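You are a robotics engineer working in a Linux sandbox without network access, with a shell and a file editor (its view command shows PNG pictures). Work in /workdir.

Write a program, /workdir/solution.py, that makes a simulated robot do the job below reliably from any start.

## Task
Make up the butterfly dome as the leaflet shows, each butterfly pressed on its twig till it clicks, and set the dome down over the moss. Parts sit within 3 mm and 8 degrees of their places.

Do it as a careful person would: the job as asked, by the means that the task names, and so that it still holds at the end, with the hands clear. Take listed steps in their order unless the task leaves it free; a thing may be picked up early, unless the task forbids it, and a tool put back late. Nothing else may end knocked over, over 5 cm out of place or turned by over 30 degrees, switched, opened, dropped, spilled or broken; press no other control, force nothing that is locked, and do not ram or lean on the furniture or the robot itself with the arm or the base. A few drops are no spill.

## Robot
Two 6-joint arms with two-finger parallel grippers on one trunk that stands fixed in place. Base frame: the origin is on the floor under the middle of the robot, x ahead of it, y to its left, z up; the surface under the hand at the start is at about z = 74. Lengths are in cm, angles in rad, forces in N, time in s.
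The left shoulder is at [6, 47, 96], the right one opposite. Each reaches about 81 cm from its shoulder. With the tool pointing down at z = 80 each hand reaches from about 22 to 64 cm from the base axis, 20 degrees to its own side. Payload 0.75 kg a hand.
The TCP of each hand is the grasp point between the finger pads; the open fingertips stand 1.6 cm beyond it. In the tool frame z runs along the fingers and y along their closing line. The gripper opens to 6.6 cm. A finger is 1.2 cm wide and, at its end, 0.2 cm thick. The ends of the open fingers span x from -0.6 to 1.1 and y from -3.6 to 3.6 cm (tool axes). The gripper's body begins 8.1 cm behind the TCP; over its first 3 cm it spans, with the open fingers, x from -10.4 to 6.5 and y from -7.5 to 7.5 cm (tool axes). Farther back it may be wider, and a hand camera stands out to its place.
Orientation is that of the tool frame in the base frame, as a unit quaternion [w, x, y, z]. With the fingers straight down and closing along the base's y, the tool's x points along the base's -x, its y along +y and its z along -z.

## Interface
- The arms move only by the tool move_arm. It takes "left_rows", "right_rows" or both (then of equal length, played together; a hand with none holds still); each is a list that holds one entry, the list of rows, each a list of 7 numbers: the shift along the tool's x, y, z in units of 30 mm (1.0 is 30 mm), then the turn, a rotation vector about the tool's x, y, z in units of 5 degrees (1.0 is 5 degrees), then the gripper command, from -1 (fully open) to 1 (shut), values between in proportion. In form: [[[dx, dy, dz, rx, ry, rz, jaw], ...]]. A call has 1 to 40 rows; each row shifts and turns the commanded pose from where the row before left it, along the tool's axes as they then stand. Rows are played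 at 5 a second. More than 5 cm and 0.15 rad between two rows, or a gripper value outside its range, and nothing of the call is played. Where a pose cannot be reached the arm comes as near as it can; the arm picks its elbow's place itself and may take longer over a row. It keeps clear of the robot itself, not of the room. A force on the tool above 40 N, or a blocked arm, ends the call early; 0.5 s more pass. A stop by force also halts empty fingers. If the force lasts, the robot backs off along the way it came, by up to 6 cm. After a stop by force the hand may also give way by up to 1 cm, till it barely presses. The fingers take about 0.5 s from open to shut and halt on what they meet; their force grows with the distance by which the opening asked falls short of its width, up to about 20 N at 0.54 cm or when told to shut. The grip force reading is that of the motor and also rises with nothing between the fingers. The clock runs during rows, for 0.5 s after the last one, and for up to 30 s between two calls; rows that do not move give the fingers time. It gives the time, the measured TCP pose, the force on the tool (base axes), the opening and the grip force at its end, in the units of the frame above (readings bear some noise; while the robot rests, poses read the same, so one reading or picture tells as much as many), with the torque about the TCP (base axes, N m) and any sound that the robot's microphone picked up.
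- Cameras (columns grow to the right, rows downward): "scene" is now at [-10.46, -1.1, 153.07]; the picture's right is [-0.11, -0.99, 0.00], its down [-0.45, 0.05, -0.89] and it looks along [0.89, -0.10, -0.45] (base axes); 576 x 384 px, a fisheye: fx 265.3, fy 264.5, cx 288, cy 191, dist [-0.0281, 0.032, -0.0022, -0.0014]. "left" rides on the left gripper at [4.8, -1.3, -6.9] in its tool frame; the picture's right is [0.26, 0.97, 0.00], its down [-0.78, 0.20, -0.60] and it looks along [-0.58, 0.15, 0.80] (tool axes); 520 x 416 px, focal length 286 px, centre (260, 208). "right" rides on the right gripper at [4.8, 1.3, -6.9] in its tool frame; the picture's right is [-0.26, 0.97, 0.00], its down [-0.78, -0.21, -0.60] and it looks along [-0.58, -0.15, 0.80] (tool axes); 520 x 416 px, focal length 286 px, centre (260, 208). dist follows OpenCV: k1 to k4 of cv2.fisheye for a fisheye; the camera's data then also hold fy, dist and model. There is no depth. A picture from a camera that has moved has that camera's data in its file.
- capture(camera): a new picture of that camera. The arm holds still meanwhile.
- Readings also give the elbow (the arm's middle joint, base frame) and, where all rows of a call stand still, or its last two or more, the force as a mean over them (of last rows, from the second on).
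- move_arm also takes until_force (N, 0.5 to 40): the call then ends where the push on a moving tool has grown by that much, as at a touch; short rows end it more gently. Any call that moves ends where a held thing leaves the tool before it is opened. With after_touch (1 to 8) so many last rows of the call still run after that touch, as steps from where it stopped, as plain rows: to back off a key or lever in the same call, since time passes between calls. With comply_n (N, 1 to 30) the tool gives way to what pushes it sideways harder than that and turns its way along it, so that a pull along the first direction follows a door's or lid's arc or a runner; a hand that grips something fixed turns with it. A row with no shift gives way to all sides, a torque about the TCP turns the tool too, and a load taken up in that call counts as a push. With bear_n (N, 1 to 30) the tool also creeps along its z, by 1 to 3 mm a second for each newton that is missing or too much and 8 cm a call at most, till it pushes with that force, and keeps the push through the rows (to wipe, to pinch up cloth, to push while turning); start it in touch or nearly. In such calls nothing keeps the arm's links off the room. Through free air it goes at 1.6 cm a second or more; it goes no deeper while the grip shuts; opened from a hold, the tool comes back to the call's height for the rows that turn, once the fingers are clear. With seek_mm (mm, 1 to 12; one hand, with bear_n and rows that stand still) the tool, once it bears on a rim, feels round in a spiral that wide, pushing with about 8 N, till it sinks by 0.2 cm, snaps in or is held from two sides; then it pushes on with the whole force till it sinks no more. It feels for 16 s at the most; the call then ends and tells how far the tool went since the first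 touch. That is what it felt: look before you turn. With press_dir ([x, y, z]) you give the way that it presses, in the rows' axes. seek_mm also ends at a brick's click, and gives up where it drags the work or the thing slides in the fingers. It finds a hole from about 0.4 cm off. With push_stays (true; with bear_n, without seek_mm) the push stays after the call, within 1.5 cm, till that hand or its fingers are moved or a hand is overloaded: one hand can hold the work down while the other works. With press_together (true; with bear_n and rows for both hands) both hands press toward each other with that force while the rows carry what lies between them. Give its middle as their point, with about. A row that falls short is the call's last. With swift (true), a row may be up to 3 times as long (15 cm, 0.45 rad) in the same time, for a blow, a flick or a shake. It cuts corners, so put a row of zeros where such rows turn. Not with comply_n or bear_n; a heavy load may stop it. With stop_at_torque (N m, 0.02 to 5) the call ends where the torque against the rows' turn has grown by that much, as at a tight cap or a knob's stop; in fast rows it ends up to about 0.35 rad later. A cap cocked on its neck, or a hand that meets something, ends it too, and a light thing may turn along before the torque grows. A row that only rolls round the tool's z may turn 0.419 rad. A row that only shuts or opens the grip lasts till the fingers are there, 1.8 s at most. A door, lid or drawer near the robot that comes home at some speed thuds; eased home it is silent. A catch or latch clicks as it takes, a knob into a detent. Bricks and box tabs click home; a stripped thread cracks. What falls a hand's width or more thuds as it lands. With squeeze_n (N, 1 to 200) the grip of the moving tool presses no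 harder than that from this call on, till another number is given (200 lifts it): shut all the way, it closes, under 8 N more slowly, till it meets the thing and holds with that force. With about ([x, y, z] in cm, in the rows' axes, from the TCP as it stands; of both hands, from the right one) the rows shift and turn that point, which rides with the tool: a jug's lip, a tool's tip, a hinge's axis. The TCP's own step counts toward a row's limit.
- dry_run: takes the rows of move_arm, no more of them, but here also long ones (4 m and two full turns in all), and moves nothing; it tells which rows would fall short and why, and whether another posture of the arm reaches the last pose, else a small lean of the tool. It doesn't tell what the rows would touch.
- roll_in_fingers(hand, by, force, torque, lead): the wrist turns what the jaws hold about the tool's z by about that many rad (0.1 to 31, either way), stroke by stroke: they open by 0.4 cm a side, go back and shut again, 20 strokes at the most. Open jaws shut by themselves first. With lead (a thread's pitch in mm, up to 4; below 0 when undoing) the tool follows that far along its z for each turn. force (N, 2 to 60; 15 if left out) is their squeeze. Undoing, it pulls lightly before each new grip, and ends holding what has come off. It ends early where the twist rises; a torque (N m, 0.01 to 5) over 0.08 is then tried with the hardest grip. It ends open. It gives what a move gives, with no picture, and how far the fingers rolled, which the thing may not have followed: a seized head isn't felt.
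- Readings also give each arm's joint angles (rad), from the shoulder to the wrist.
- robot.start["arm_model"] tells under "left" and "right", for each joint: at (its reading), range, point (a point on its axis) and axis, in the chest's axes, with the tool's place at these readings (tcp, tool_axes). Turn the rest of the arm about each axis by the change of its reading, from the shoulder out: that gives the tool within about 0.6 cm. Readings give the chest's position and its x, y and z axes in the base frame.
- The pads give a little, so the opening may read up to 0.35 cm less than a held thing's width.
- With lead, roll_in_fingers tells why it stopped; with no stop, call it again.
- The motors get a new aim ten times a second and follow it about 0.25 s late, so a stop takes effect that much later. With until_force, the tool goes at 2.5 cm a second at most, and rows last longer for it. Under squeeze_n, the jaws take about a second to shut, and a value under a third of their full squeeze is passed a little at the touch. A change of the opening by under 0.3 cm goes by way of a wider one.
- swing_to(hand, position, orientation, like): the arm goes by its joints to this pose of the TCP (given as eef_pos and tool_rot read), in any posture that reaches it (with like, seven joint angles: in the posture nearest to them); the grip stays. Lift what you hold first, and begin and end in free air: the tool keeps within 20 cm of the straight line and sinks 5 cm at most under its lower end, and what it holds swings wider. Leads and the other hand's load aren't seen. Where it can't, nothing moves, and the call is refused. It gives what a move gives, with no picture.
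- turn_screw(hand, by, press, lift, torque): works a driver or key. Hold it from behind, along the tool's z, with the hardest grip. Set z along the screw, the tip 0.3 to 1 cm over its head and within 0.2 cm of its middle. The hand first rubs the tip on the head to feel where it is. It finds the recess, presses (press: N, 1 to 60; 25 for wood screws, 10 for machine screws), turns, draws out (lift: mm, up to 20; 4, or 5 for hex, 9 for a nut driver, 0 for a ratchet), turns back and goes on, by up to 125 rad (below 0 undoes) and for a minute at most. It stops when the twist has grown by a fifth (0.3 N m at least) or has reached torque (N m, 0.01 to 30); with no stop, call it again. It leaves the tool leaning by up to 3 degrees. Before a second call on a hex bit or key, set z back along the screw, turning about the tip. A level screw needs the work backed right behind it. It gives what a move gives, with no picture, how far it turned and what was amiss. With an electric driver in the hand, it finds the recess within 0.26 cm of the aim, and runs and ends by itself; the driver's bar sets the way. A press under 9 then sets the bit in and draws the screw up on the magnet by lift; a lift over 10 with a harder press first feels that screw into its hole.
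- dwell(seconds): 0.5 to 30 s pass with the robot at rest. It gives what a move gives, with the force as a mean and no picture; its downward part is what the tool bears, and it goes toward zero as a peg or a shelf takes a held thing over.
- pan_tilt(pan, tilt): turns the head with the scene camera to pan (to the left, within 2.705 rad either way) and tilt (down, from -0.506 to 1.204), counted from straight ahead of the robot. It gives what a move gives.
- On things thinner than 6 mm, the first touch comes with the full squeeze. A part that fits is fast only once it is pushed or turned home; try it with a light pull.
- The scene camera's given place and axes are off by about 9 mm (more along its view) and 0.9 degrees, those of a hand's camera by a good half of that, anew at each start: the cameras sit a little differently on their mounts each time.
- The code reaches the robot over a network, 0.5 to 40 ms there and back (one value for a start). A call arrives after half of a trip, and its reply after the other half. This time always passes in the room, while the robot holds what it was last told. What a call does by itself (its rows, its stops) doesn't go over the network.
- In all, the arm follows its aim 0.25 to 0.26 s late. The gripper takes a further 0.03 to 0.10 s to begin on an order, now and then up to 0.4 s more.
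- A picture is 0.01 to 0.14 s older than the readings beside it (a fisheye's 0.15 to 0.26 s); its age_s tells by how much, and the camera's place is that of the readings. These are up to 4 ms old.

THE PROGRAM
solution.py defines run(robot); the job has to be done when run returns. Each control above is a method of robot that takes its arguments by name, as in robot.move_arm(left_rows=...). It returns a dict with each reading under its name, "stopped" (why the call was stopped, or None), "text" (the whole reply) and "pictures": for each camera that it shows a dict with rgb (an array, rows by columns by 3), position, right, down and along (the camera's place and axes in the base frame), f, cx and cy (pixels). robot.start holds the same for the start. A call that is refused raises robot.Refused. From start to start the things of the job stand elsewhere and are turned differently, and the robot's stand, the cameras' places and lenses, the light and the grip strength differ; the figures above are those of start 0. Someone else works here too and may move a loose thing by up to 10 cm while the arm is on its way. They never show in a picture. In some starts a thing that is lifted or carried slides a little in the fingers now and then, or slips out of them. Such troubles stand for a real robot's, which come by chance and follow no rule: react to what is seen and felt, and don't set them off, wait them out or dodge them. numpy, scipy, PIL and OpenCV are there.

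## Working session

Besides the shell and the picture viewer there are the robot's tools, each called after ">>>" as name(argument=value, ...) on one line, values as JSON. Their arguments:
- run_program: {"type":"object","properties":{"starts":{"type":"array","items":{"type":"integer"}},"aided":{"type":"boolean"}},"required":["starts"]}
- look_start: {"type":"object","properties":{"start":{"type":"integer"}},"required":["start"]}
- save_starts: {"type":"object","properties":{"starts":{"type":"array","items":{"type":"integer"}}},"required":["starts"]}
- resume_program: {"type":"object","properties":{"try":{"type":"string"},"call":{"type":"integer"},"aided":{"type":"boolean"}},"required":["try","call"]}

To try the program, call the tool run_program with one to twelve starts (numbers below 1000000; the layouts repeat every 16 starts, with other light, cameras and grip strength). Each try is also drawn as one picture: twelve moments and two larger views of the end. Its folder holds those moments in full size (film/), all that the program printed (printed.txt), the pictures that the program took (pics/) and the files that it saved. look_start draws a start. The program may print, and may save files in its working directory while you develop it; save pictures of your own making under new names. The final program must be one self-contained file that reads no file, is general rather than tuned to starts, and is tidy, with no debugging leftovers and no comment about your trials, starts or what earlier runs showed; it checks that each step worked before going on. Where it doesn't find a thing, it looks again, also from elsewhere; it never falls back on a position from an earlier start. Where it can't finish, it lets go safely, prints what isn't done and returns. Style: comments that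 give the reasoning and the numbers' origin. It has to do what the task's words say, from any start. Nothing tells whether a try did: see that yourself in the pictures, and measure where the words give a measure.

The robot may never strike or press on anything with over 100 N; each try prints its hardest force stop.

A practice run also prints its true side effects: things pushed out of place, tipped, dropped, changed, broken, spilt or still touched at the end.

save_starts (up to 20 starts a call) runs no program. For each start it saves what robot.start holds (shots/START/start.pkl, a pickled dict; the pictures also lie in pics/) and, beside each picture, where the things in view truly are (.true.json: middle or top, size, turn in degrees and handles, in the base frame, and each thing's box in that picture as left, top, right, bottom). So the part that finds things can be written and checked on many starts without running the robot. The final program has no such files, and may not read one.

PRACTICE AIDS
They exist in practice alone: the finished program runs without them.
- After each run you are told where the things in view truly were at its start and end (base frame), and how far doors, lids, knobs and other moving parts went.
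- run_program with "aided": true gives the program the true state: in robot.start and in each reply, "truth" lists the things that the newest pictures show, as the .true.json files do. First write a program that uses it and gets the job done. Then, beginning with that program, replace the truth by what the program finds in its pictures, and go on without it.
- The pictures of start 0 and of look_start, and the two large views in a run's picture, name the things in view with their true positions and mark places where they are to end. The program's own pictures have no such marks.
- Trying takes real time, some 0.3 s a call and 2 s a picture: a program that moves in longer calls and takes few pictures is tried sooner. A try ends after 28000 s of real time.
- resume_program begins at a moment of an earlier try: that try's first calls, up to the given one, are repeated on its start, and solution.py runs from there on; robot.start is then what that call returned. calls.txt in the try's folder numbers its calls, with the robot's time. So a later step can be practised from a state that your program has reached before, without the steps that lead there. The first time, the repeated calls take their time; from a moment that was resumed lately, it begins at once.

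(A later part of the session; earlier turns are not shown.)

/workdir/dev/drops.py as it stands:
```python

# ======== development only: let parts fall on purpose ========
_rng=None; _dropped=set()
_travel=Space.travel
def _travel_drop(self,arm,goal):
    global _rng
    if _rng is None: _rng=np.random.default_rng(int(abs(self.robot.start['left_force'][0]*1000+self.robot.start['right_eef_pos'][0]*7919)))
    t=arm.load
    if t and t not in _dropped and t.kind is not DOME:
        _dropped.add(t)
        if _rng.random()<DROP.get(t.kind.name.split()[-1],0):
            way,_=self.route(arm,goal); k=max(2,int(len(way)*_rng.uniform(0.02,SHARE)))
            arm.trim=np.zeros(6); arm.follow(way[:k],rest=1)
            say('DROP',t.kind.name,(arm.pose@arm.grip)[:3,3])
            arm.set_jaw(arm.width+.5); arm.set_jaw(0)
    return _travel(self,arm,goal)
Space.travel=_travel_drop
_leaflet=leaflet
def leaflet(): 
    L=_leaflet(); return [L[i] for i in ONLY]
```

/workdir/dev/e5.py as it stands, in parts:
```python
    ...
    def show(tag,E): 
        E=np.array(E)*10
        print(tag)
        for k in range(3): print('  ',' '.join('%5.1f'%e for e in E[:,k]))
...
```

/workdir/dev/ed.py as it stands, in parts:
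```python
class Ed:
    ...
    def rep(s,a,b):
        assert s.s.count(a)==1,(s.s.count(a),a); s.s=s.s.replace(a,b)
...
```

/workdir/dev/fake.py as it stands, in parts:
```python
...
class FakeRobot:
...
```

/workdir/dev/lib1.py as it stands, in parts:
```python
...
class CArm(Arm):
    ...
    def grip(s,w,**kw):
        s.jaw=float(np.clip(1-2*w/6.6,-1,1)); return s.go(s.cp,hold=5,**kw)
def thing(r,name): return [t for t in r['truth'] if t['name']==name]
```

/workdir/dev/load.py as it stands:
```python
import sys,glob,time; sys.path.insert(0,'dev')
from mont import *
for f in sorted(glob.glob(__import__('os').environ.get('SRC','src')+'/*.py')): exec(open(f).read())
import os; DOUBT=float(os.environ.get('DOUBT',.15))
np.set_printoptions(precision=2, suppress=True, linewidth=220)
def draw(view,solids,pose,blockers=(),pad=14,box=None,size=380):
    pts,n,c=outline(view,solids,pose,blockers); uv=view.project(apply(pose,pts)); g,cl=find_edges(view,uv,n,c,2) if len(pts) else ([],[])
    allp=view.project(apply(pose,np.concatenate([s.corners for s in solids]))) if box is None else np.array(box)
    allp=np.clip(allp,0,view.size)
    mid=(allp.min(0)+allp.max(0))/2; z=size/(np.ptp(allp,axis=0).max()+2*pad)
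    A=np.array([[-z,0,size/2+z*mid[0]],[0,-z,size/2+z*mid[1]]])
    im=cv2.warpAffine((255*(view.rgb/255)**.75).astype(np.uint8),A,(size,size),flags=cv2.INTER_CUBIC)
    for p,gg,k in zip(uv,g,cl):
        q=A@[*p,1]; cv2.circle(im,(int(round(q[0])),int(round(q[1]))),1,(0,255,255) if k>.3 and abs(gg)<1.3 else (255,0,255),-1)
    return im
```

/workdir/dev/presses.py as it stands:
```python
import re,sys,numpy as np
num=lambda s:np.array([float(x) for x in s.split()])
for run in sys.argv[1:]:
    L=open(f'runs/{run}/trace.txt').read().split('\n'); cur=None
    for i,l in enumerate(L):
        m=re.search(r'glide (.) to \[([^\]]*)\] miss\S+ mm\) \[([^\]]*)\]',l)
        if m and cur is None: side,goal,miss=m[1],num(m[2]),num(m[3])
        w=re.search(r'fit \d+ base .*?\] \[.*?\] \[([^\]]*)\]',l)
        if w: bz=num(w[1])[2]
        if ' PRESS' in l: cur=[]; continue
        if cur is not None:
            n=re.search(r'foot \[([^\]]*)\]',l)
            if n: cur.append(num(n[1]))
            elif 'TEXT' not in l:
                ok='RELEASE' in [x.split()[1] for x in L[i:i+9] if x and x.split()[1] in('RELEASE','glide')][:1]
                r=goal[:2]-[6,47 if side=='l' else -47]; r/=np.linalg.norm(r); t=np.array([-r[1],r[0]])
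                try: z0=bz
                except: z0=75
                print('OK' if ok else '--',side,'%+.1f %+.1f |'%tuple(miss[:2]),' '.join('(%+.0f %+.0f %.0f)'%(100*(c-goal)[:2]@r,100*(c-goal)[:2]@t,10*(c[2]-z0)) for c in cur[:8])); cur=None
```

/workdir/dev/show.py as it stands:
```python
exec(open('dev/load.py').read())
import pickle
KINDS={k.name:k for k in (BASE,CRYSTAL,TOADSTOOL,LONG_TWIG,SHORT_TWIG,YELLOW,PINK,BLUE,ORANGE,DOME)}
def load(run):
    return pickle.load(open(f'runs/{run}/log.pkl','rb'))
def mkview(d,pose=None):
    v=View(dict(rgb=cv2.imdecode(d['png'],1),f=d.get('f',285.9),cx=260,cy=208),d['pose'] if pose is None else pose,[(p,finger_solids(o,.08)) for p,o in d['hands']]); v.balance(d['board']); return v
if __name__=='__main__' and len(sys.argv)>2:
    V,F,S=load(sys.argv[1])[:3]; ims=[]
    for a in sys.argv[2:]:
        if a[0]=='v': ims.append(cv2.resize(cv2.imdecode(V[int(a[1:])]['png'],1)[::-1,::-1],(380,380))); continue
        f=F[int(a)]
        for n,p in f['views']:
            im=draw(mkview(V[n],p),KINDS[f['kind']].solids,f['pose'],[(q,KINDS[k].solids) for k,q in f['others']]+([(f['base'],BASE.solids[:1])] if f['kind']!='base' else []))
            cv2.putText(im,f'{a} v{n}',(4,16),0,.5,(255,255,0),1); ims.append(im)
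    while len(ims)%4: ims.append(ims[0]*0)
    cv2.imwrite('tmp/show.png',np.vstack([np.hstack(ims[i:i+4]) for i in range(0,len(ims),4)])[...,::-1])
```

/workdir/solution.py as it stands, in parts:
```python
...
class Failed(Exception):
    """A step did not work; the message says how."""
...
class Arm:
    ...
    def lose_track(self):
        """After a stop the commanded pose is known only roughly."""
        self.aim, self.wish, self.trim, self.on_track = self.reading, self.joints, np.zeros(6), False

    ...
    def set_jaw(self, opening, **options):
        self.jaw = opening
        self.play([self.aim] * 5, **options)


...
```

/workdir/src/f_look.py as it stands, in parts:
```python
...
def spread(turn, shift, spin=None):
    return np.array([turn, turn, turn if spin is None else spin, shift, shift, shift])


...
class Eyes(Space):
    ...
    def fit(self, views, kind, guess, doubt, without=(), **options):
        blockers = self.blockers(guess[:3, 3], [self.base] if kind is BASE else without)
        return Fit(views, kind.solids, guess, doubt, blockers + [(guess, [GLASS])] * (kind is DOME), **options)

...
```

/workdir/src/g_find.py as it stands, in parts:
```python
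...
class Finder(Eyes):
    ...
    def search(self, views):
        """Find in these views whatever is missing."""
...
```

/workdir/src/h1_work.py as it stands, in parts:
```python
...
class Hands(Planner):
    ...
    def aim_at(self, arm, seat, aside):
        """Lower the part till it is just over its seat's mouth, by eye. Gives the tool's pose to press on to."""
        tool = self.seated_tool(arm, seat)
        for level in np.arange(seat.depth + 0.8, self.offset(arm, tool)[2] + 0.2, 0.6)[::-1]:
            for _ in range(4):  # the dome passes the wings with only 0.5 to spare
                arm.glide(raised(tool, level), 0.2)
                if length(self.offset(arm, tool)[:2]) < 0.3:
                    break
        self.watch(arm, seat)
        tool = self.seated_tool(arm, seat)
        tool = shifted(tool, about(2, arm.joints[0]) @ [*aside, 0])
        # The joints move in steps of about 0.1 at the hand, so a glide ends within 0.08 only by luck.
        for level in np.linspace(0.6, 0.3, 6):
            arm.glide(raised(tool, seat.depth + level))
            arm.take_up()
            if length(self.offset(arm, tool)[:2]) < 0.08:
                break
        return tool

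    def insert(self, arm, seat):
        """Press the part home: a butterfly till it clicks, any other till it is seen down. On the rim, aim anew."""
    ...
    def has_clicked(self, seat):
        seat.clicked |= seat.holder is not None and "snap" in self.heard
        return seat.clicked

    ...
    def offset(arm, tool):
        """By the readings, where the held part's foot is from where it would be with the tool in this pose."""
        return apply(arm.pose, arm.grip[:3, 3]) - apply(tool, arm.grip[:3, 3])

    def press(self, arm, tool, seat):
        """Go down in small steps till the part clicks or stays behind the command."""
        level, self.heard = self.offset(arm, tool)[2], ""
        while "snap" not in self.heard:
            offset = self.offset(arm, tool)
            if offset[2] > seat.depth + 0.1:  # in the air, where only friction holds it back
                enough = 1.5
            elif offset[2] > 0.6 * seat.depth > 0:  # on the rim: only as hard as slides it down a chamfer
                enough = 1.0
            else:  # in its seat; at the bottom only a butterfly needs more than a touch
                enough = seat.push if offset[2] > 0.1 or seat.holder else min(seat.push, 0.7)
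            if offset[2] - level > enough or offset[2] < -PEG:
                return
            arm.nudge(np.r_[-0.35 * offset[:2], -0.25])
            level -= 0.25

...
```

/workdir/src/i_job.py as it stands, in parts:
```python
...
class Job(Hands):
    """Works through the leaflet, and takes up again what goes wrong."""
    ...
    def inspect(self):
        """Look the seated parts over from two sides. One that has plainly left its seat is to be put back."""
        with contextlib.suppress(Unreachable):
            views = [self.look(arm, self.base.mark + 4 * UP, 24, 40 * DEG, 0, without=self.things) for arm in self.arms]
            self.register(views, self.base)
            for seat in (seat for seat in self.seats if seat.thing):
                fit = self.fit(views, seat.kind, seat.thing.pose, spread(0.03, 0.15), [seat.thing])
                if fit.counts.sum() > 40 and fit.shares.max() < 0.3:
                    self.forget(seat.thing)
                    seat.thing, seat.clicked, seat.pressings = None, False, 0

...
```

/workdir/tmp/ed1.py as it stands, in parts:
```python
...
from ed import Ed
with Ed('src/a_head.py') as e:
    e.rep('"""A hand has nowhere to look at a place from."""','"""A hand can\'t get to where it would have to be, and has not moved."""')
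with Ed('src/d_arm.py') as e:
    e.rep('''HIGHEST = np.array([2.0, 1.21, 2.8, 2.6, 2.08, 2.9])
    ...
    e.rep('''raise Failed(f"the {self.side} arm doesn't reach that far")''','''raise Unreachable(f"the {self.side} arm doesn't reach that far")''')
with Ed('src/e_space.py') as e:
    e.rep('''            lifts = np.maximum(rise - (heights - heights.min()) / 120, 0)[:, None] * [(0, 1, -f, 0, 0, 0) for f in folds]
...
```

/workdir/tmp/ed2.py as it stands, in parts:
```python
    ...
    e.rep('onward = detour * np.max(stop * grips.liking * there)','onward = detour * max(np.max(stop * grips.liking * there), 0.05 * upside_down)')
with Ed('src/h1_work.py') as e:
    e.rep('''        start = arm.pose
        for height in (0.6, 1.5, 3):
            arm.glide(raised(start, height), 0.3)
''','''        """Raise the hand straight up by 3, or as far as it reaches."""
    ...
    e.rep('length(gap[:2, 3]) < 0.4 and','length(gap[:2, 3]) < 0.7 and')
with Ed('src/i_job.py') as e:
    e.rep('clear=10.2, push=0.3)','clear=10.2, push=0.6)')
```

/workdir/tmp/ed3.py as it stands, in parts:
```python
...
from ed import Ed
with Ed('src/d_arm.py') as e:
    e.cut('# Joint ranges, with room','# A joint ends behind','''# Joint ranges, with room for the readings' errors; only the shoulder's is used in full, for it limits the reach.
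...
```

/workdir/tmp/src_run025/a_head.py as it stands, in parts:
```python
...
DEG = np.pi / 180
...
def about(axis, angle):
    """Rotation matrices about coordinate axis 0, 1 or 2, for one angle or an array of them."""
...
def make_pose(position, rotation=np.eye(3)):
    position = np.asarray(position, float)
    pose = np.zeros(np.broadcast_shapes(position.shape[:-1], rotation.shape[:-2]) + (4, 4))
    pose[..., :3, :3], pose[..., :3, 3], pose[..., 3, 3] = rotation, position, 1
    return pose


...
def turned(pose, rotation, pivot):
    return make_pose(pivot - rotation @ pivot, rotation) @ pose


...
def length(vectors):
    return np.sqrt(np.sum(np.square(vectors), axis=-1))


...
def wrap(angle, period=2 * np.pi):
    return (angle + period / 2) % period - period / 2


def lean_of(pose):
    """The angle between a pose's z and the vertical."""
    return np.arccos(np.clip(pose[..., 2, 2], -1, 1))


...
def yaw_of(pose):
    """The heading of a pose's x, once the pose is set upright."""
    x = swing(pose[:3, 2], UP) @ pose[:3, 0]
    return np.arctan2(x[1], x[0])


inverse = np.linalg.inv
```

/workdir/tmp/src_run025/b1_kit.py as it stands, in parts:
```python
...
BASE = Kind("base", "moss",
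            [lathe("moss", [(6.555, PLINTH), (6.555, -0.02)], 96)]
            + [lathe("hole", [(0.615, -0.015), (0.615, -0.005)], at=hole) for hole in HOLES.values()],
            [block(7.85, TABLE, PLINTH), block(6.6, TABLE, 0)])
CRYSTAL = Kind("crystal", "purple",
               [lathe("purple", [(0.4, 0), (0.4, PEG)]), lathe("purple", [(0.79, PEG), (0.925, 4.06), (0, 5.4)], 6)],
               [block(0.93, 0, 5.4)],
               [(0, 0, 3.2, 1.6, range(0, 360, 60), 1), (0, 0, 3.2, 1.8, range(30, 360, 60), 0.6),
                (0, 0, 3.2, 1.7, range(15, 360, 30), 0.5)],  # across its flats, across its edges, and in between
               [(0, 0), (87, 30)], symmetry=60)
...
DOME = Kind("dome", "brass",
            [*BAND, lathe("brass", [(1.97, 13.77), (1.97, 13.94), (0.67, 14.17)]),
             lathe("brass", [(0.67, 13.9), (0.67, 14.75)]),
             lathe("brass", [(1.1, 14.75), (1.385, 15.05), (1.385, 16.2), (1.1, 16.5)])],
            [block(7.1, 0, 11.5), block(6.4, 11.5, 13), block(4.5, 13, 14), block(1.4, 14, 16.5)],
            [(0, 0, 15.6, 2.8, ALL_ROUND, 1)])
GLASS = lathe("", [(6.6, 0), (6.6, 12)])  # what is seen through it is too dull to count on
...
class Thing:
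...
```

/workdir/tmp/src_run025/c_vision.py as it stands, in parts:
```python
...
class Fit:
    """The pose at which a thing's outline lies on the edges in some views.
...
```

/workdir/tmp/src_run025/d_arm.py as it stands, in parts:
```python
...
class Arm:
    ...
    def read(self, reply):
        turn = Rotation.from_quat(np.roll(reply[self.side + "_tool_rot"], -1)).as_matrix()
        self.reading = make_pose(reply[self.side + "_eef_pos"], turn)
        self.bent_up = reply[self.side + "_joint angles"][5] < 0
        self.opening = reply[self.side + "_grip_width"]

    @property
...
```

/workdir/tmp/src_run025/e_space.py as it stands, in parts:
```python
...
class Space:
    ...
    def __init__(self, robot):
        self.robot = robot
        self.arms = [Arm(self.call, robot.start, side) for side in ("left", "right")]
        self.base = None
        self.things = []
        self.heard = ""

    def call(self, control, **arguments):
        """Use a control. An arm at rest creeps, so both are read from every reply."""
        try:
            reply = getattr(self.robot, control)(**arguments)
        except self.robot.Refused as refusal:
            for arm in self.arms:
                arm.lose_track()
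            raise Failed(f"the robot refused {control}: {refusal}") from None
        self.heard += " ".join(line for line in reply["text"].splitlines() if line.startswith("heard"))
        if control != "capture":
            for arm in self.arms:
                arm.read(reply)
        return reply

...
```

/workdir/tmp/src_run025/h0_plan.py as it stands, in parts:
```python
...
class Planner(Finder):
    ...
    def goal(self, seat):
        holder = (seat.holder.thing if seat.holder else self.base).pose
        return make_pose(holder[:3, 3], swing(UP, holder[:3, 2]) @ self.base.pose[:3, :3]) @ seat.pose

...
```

```bash
cd /workdir && export OMP_NUM_THREADS=1 && cat > tmp/t1.py <<'EOF'
import sys; runs=sys.argv[1:]; sys.argv=sys.argv[:1]
exec(open('dev/show.py').read()); from fake import *
import re
for run in runs:
    V,F=load(run)[:2]; L=open(f'runs/{run}/trace.txt').read().split('\n'); g=False
    for j,l in enumerate(L):
        if 'GRASP' in l: g=True
        m=re.match(r'\d+\s+fit (\d+) (\w+)',l)
        if not m: continue
        pre,g=g,False
        if m[2]!='crystal' or not('CHECK' in L[j+1] or pre): continue
        f=F[int(m[1])]; b=Job(FakeRobot(0)); b.base=Thing(BASE,f['base']); b.things=[Thing(KINDS[n],p) for n,p in f['others']]
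        if lean_of(f['pose'])>.3 or pre and run[-4:]!='4815': continue
        views=[mkview(V[n],p) for n,p in f['views']]; out=[]
        for s in range(-30,30,10):
            P=f['pose']@make_pose([0,0,0],about(2,s*DEG-wrap(yaw_of(f['pose']),60*DEG)))
            r=b.fit(views,CRYSTAL,P,spread(.03,.15,.1),reaches=(5,3,2,2,2,2)); out.append('%3.0f:%3d'%(np.degrees(wrap(yaw_of(r.pose),60*DEG)),r.evidence))
        print(run[2:3],run[9:],'pre' if pre else 'chk',m[1],'was %.0f'%np.degrees(wrap(yaw_of(f['pose']),60*DEG)),' | '.join(out),r.counts)
EOF
python3 tmp/t1.py 024_start71 $(cd runs; ls -d 025_*)
```

```text
4 71 chk 89 was -3 -18:103 | -18: 96 | -13: 96 |  -9: 91 |  -6: 84 |  27: 65 [89 48]
5 10410 chk 10 was -1  24: 69 |  -6:108 |  -5:106 |  -2:111 |   1:111 |  15: 81 [101  48]
5 1603 chk 14 was 2 -24: 92 | -18: 94 |  -5:114 |   2:109 |   4:116 |   6:113 [55 78]
5 2407 chk 41 was 1 -16: 62 | -14: 77 | -10: 83 |   2: 82 |   5: 83 |   7: 79 [88 49]
5 3211 chk 10 was -0  18: 64 | -16: 53 |  -3: 70 |   1: 77 |   3: 78 |   9: 69 [51 70]
5 4013 chk 10 was -2 -28: 78 |  -9: 87 |  -5: 96 |  -3:104 |   2:101 |  15: 85 [70 47]
5 4815 pre 1 was 27  27:100 | -21: 68 | -18: 75 |  15: 86 |  22: 97 |  24: 96 [102]
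5 4815 chk 3 was 2  20: 77 |  -4:100 |  -3:100 |   2: 99 |   3:100 |  14: 80 [100   0]
5 4815 pre 5 was 1  10: 94 | -11: 98 |  -6:103 |   1:106 |   4:105 |   7:101 [131]
5 4815 chk 21 was 20  17:107 | -16: 72 |  -7: 79 |   1: 83 |  17:116 |  21:116 [47 99]
5 4815 pre 45 was 13  23: 11 | -16: 30 |  -3: 14 | -10: 25 |   7:  8 |  15: 14 [92]
5 4815 chk 58 was -1 -16: 77 | -12: 76 |  -8: 76 |  -3: 82 |   1: 82 |  18: 75 [47 94]
5 5608 chk 17 was 2  23: 68 | -11: 89 |  -5: 94 |   4: 98 |   5:105 |  16: 86 [78 48]
5 6412 chk 10 was 0 -29: 73 | -13: 81 |  -2: 94 |   0: 94 |   2: 93 |   7: 88 [48 88]
5 7206 chk 10 was -1  27: 87 |  -5:114 |  -3:127 |  -1:125 |   1:124 |  21: 87 [81 48]
5 8009 chk 17 was 1  29: 77 |  -8: 80 |  -3: 99 |  -0:105 |   2:106 |  22: 74 [87 49]
5 8800 chk 17 was -0  27: 77 | -23: 62 |  -2: 98 |   1:103 |   4:109 |  20: 82 [74 54]
5 9605 chk 25 was 0  14: 61 |  -2: 91 |  -1: 87 |   0: 86 |   1: 91 |   3: 89 [64 57]
```

```bash
cd /workdir && cat > tmp/t2.py <<'EOF'
import re,sys,glob,numpy as np,collections
D=collections.defaultdict(list)
for r in sorted(glob.glob('runs/02[45]_*')):
    cur=None; what=''; sd=False
    for l in open(r+'/trace.txt'):
        m=re.match(r'\d+\s+fit \d+ (\w+ ?[a-z]*)',l)
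        if 'GRASP' in l: g=True; sd=False
        if m and 'g' in dir() and g: what=m[1].split()[-1]; g=False
        if 'SET_DOWN' in l: sd=True
        if re.match(r'\d+ PRESS',l): cur=dict(F=[last],z=[],snap=0,r=r,t=l.split()[0]); D['stop' if sd else what].append(cur); continue
        m=re.search(r'F \[([^\]]*)\]',l)
        if m: last=float(m[1].split(',')[2])
        if cur is not None:
            if 'nudge' in l: cur['F'].append(last); cur['z'].append(float(re.search(r'foot \[([^\]]*)\]',l)[1].split()[2]))
            elif 'snap\'' in l: cur['snap']=1
            elif 'TEXT' not in l: cur=None
for k,v in D.items():
    q=lambda x:np.quantile(x,[0,.1,.5,.9,1]).round(1)
    print(k,len(v),'start',q([c['F'][0] for c in v]),'first',q([c['F'][1] for c in v if len(c['F'])>1]),'max',q([max(c['F']) for c in v]))
print('snap',q([max(c['F'][:-1]) for c in D['butterfly'] if c['snap']]), 'before snap; at', q([c['F'][-1] for c in D['butterfly'] if c['snap']]))
for c in D['stop']: print(c['r'][-6:],c['F'],c['z'])
for k,v in D.items():
    for c in v:
        if max(c['F'])>21 and k!='stop': print(k,c['r'][-6:],c['t'],c['snap'],c['F'],c['z'][-5:])
EOF
python3 tmp/t2.py; python3 dev/presses.py $(cd runs; ls -d 025_*) | tail -14 | cut -c1-250
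```

```text
crystal 28 start [-1.7 -0.7  1.8  3.1  3.7] first [-0.1  1.3  3.   3.8  5.7] max [ 4.4  5.8  8.6 12.2 13.3]
toadstool 57 start [-6.9 -1.1  2.3  3.5  3.8] first [0.5 2.2 3.  4.1 5.4] max [ 3.4  5.7  9.4 12.6 16.6]
twig 125 start [-6.7 -2.6  1.3  3.5  4.5] first [0.1 1.6 2.7 3.7 6.2] max [ 3.8  5.2  7.9 10.5 13.9]
butterfly 111 start [-5.3 -2.   0.6  3.   5.2] first [-0.3  1.1  2.4  3.7  7.2] max [ 2.7  3.9  5.4  8.7 22.1]
stop 14 start [2.1 2.4 3.1 3.8 4.2] first [2.7 2.9 4.  4.7 5. ] max [ 3.4  6.4 13.4 24.6 27.8]
dome 24 start [-9.  -5.9 -4.2  0.1  1. ] first [-3.1 -2.5 -0.4  1.4  1.9] max [0.8 1.8 4.6 6.9 9.5]
snap [2.1 2.8 3.8 4.6 5.3] before snap; at [2.  3.3 5.2 7.3 8.6]
tart65 [2.7, 3.4, 3.1, 5.9, 8.2] [75.56, 75.24, 75.19, 75.18]
tart66 [2.8, 5.0, 8.4, 11.8, 18.1, 19.9, 22.0] [75.25, 75.24, 75.24, 75.21, 75.21, 75.15]
tart71 [3.7, 4.3, 3.9, 5.5, 9.2] [75.93, 75.75, 75.62, 75.57]
tart77 [2.2, 4.7, 7.0, 11.9] [75.66, 75.65, 75.63]
tart79 [2.1, 2.7, 5.0, 5.7] [75.3, 75.19, 75.19]
tart79 [3.8, 3.6, 2.3, 4.6, 9.1] [75.62, 75.39, 75.18, 75.17]
rt1603 [3.3, 4.6, 6.5, 9.1, 9.8, 11.2, 15.5, 14.4] [77.11, 76.96, 76.95, 76.95, 76.95, 76.98, 76.99]
rt1603 [3.2, 4.1, 8.0, 9.8, 10.8, 11.2, 14.8, 14.6] [76.74, 76.64, 76.63, 76.66, 76.67, 76.68, 76.68]
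rt2407 [3.1, 3.9, 9.6, 21.2, 27.8] [75.94, 75.88, 75.85, 75.84]
rt2407 [4.2, 3.5, 4.1, 16.7, 25.3] [76.08, 75.81, 75.78, 75.77]
rt4013 [2.7, 4.5, 6.1, 8.0, 9.8] [75.6, 75.58, 75.58, 75.57]
rt4815 [3.0, 3.4, 3.0, 3.2] [75.41, 75.29, 75.19]
rt4815 [3.1, 4.2, 4.3, 8.0, 11.6, 15.4, 17.5] [75.55, 75.22, 75.21, 75.21, 75.2, 75.19]
rt7206 [3.3, 2.7, 12.2, 12.7, 22.9] [75.66, 75.63, 75.44, 75.43]
butterfly rt1603 1156 0 [-4.6, 2.5, 2.5, 2.6, 3.2, 2.6, 7.0, 9.2, 11.0, 12.2, 13.3, 14.1, 15.1, 17.1, 17.1, 18.7, 22.1] [85.0, 85.0, 84.99, 84.99, 84.98]
-- l +0.4 -0.1 | (+7 -2 6) (+10 -1 4) (+23 +3 4) (+25 -0 2) (+31 +1 1) (+35 +1 1) (+40 -0 1)
-- l -0.8 -0.4 | (+14 +1 6) (+26 +3 5) (+19 +6 3) (+16 +3 1) (+30 -0 1) (+34 +1 1)
OK l +0.3 -0.5 | (+3 -5 2) (+0 -4 1) (+3 -2 -0) (+1 -4 -3) (-2 -3 -5) (-0 -6 -7) (+5 -1 -9) (+3 -2 -11)
OK l -0.7 +0.0 | (-13 +2 3) (-11 +1 1) (-4 +1 0) (+11 +6 -0) (+23 +9 -0) (+37 +10 -1) (+28 +10 -5) (+16 +11 -9)
OK l +0.2 -0.5 | (-3 -4 2) (-1 -4 1) (+4 +4 -0) (+3 +1 -3) (+2 +2 -5) (-4 +3 -10) (-2 +6 -11) (-1 +5 -12)
OK l -1.4 +0.7 | (-2 +6 4) (-2 +6 2) (+1 +5 1) (+6 +8 -2) (+14 +4 -3) (+12 +4 -7) (+13 +4 -7) (+11 +5 -9)
OK l +0.5 -0.1 | (-6 -0 2) (-2 -1 1) (+1 +1 -2) (+2 +4 -4) (+2 +8 -6) (-0 +6 -9) (+2 +8 -11) (+5 +9 -11)
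OK l -0.1 -0.1 | (+14 +8 7) (+20 +12 5) (+16 +11 3) (+11 +12 1) (+21 +11 -0) (+10 +10 -2) (+10 +8 -4) (+10 +7 -7)
OK l -0.2 +0.2 | (-2 -2 5) (+1 -2 2) (-0 -1 1) (+8 +5 -1) (+8 +5 -3) (+4 +4 -6) (+4 +6 -8) (+3 +6 -11)
OK l +0.4 +0.3 | (+9 +2 50) (+13 -2 48) (+23 -3 47) (+29 -4 46) (+17 -5 43) (+21 +2 41)
OK r -0.1 +0.2 | (+1 -9 52) (+7 -13 50) (+12 -15 51) (+18 -13 48) (+22 -14 47) (+13 -3 45) (+5 -3 42) (+7 -3 40)
OK l -0.2 -0.7 | (+4 -10 88) (+11 -8 87) (+18 -9 86) (+6 -10 83) (+8 -10 81) (+9 -8 78) (+9 -8 76) (+12 -4 75)
OK r +0.1 +0.4 | (-1 +4 85) (-4 +3 81) (+2 +1 80) (-2 -2 76) (+3 -1 76) (+7 -3 75)
OK r -1.1 +0.2 | (-4 -0 1) (-0 -1 -1) (-3 -3 -5) (+14 -4 -5) (+11 -2 -7) (+33 -3 -8) (+50 -5 -8)
```

```bash
cd /workdir && export OMP_NUM_THREADS=1 && python3 - <<'EOF'
import sys; sys.path.insert(0,'dev')
from ed import Ed
with Ed('src/e_space.py') as e:
    e.rep("""        self.heard = ""
""","""        self.clicks = 0  # heard since the part in hand was taken
""")
    e.rep("""        self.heard += " ".join(line for line in reply["text"].splitlines() if line.startswith("heard"))
""","""        self.clicks += any(line.startswith("heard") and "snap" in line for line in reply["text"].splitlines())
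""")
with Ed('src/d_arm.py') as e:
    e.rep("""        self.opening = reply[self.side + "_grip_width"]
""","""        self.opening, self.upward_force = reply[self.side + "_grip_width"], reply[self.side + "_force"][2]
""")
with Ed('src/h1_work.py') as e:
    e.rep("""            if length(self.offset(arm, tool)[:2]) < 0.08:
""","""            if length(self.offset(arm, tool)[:2]) < 0.08 or self.has_clicked(seat):
""")
    e.rep("""        seat.clicked |= seat.holder is not None and "snap" in self.heard
""","""        \"\"\"A butterfly may click on at any touch; from then on, lifting it would draw its twig out.\"\"\"
        seat.clicked |= seat.holder is not None and self.clicks > 0
""")
    e.rep("""        \"\"\"Go down in small steps till the part clicks or stays behind the command.\"\"\"
        level, self.heard = self.offset(arm, tool)[2], ""
        while "snap" not in self.heard:
""","""        \"\"\"Go down in small steps till the part clicks or stays behind the command.\"\"\"
        level, clicks = self.offset(arm, tool)[2], self.clicks
        # Near its shoulder an arm is so stiff that the force tells sooner; friction alone reads up to 7 N here.
        while self.clicks == clicks and arm.upward_force < (16 if seat.depth else 9):
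""")
with Ed('src/i_job.py') as e:
    e.rep("""taken_at, self.heard = thing.pose @ move.hold, \"\"""","""taken_at, self.clicks = thing.pose @ move.hold, 0""")
with Ed('src/f_look.py') as e:
    e.rep("""        return Fit(views, kind.solids, guess, doubt, blockers + [(guess, [GLASS])] * (kind is DOME), **options)
""","""        blockers += [(guess, [GLASS])] * (kind is DOME)
        # The crystal's outline leads a fit to its spin only from near by, so other spins are tried as well.
        fits = [Fit(views, kind.solids, spun(guess, spin * DEG), doubt, blockers, **options)
                for spin in ((0, -20, 20) if kind is CRYSTAL else (0,))]
        return max(fits, key=lambda fit: fit.share + 0.04 * (fit is fits[0]))
""")
with Ed('src/a_head.py') as e:
    e.rep("""def turned(pose, rotation, pivot):
    return make_pose(pivot - rotation @ pivot, rotation) @ pose
""","""def spun(pose, angles):
    \"\"\"A pose, turned about its own z.\"\"\"
    return pose @ make_pose([0, 0, 0], about(2, angles))
""")
with Ed('src/h1_work.py') as e:
    e.rep("grip = grip @ make_pose([0, 0, 0], about(2, wrap(np.arctan2(grip[1, 1], grip[1, 0]) - 30 * DEG, 60 * DEG)))","grip = spun(grip, wrap(np.arctan2(grip[1, 1], grip[1, 0]) - 30 * DEG, 60 * DEG))")
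    e.rep("""        spins = np.arange(0, 360, seat.kind.symmetry or step) * DEG
        return self.goal(seat) @ make_pose([0, 0, 0], about(2, spins)) @ inverse(arm.grip)
""","""        return spun(self.goal(seat), np.arange(0, 360, seat.kind.symmetry or step) * DEG) @ inverse(arm.grip)
""")
EOF
grep -n "turned(\|heard" src/*.py dev/debug.py dev/drops.py dev/load.py; for r in runs/025_*; do echo "${r:14}: $(awk '/CHECK orange/{p=1;s=""} /PLAN dome/{p=0} p&&/fit/&&!/dome/{match($0,/\[[^]]*\] \[[^]]*\]/); x=substr($0,RSTART,RLENGTH); gsub(/0\./,".",x); gsub(/\] \[ */,"\/",x); gsub(/[][]/,"",x); gsub(/ +/," ",x); s=s substr($4,1,2) " " x "|"} END{print s}' $r/trace.txt)"; done
```

```text
src/e_space.py:13:        self.clicks = 0  # heard since the part in hand was taken
src/e_space.py:23:        self.clicks += any(line.startswith("heard") and "snap" in line for line in reply["text"].splitlines())
10410: ba .91 .88/203 229|cr .75 .68/16 19|to .21 .55/14 20|to .9 .87/50 63|lo .84 .93/49 61|sh .97 .94/29 32|lo .9 .87/52 60|sh .85 .91/27 32|ye .94 .94/96 105|pi .88 .9 /78 122|bl .94 .95/90 94|or .97 .94/78 114|
1603: 
2407: ba .88 .91/198 200|cr 1. .58/14 19|to .08 .47/11 15|to .9 .82/49 61|lo .86 .98/50 62|sh .93 .92/30 38|lo .9 .9/61 59|sh .89 .73/27 33|ye .95 .93/98 101|pi .91 .89/80 124|bl .95 .97/94 94|or .99 .93/78 110|
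3211: ba .88 .9 /195 217|cr .58 .67/12 24|to .08 .72/11 36|to .86 .73/49 62|lo .8 .73/50 59|sh .74 .88/27 32|lo .71 .6 /56 62|sh .85 .44/27 34|ye .91 .87/98 104|pi .92 .83/79 120|bl .94 .98/94 91|or .97 .87/76 100|
4013: ba .95 .96/190 199|cr .88 .83/16 18|to .75 .33/12 11|to .88 .68/51 62|lo .93 .91/44 67|sh .97 .88/31 34|lo .91 .83/67 60|sh .97 .62/34 32|ye .92 .93/100 100|pi .97 .88/79 121|bl .98 .96/87 89|or 1. .95/73 115|
4815: ba .85 .92/234 190|cr .65 .75/23 20|to .2 .83/30 30|to .83 .88/64 51|lo .97 .96/59 49|sh .78 .97/37 32|lo .82 .9 /60 52|sh .62 .89/34 27|ye .87 .88/120 85|pi .82 .89/105 95|bl .93 .96/103 75|or .96 .97/93 89|
5608: ba .93 .94/186 218|cr .38 .81/13 16|to .17 . /11 8|to .72 .69/50 61|lo .85 .86/54 71|sh .81 .94/27 31|lo .84 .82/57 61|sh .85 .59/27 32|ye .8 .87/98 100|pi .86 .85/77 124|bl .85 .96/95 92|or .97 .94/71 111|
6412: ba .92 .89/225 227|cr .63 .64/19 22|to .22 .42/18 19|to .81 .71/64 62|lo .87 .85/54 60|sh .86 .91/36 33|lo .93 .9 /70 59|sh .9 .52/41 33|ye .85 .82/130 102|pi .94 .84/96 122|bl .98 .95/104 95|or .94 .9 /89 114|
7206: ba .81 .9 /242 214|cr .82 .65/22 17|to .22 .08/18 10|to .94 .77/62 61|lo .9 .96/59 71|sh .92 .87/36 38|lo .98 .88/62 58|sh .78 .91/32 32|ye .92 .93/119 99|pi .86 .93/104 122|bl .94 .96/113 93|or .97 .97/94 116|
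8009: ba .85 .95/230 218|cr .63 .72/19 18|to .2 .17/15 9|to .82 .74/61 61|lo .92 .87/59 70|sh .83 .88/36 33|lo .9 .73/61 60|sh .87 .56/38 34|ye .88 .91/120 99|pi .87 .87/100 124|bl .95 .97/114 91|or .97 .94/92 121|
8800: ba .9 .91/239 212|cr .76 .55/21 20|to .14 .71/29 14|to .83 .78/63 63|lo .95 .96/58 69|sh .78 .95/32 38|lo .9 .9/58 60|sh .8 .76/41 33|ye .87 .93/121 104|pi .88 .93/101 119|bl .93 .98/112 94|or .88 .95/92 119|
9605: ba .89 .94/236 203|cr .52 .74/23 19|to .21 .44/28 16|to .94 .67/62 64|lo 1. 1./58 73|sh .95 .97/37 40|lo 1. .88/65 51|sh .92 .69/38 36|ye .92 .85/119 95|pi .94 .87/103 133|bl .94 .98/113 89|or .94 .98/93 109|awk: cmd. line:1: warning: escape sequence `\/' treated as plain `/'
awk: cmd. line:1: warning: escape sequence `\/' treated as plain `/'
awk: cmd. line:1: warning: escape sequence `\/' treated as plain `/'
awk: cmd. line:1: warning: escape sequence `\/' treated as plain `/'
awk: cmd. line:1: warning: escape sequence `\/' treated as plain `/'
awk: cmd. line:1: warning: escape sequence `\/' treated as plain `/'
awk: cmd. line:1: warning: escape sequence `\/' treated as plain `/'
awk: cmd. line:1: warning: escape sequence `\/' treated as plain `/'
awk: cmd. line:1: warning: escape sequence `\/' treated as plain `/'
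awk: cmd. line:1: warning: escape sequence `\/' treated as plain `/'
awk: cmd. line:1: warning: escape sequence `\/' treated as plain `/'
awk: cmd. line:1: warning: escape sequence `\/' treated as plain `/'
```

```bash
cd /workdir && export OMP_NUM_THREADS=1 && python3 - <<'EOF'
import sys; sys.path.insert(0,'dev')
from ed import Ed
with Ed('src/i_job.py') as e:
    e.rep("if fit.counts.sum() > 40 and fit.shares.max() < 0.3:","if fit.counts.sum() > 55 and fit.shares.max() < 0.25:  # a half hidden one gets the benefit of the doubt")
    e.rep("seat.thing, seat.clicked, seat.pressings = None, False, 0","seat.thing, seat.pressings = None, 0")
with Ed('dev/drops.py') as e:
    e.rep(" and t.kind is not DOME","")
    e.rep("arm.set_jaw(arm.width+.5); arm.set_jaw(0)","arm.set_jaw(arm.width+.7); arm.set_jaw(0)\n            if not arm.holds: arm.lose_track(); raise Failed('dropped on purpose')")
EOF
cp solution.py tmp/solution_run025.py
(cat src/*.py dev/debug.py dev/drops.py; echo "DROP={'dome':1}; SHARE=0.62; ONLY=[11]") > solution.py && python3 -c "import solution"
```

```text
(no output)
```

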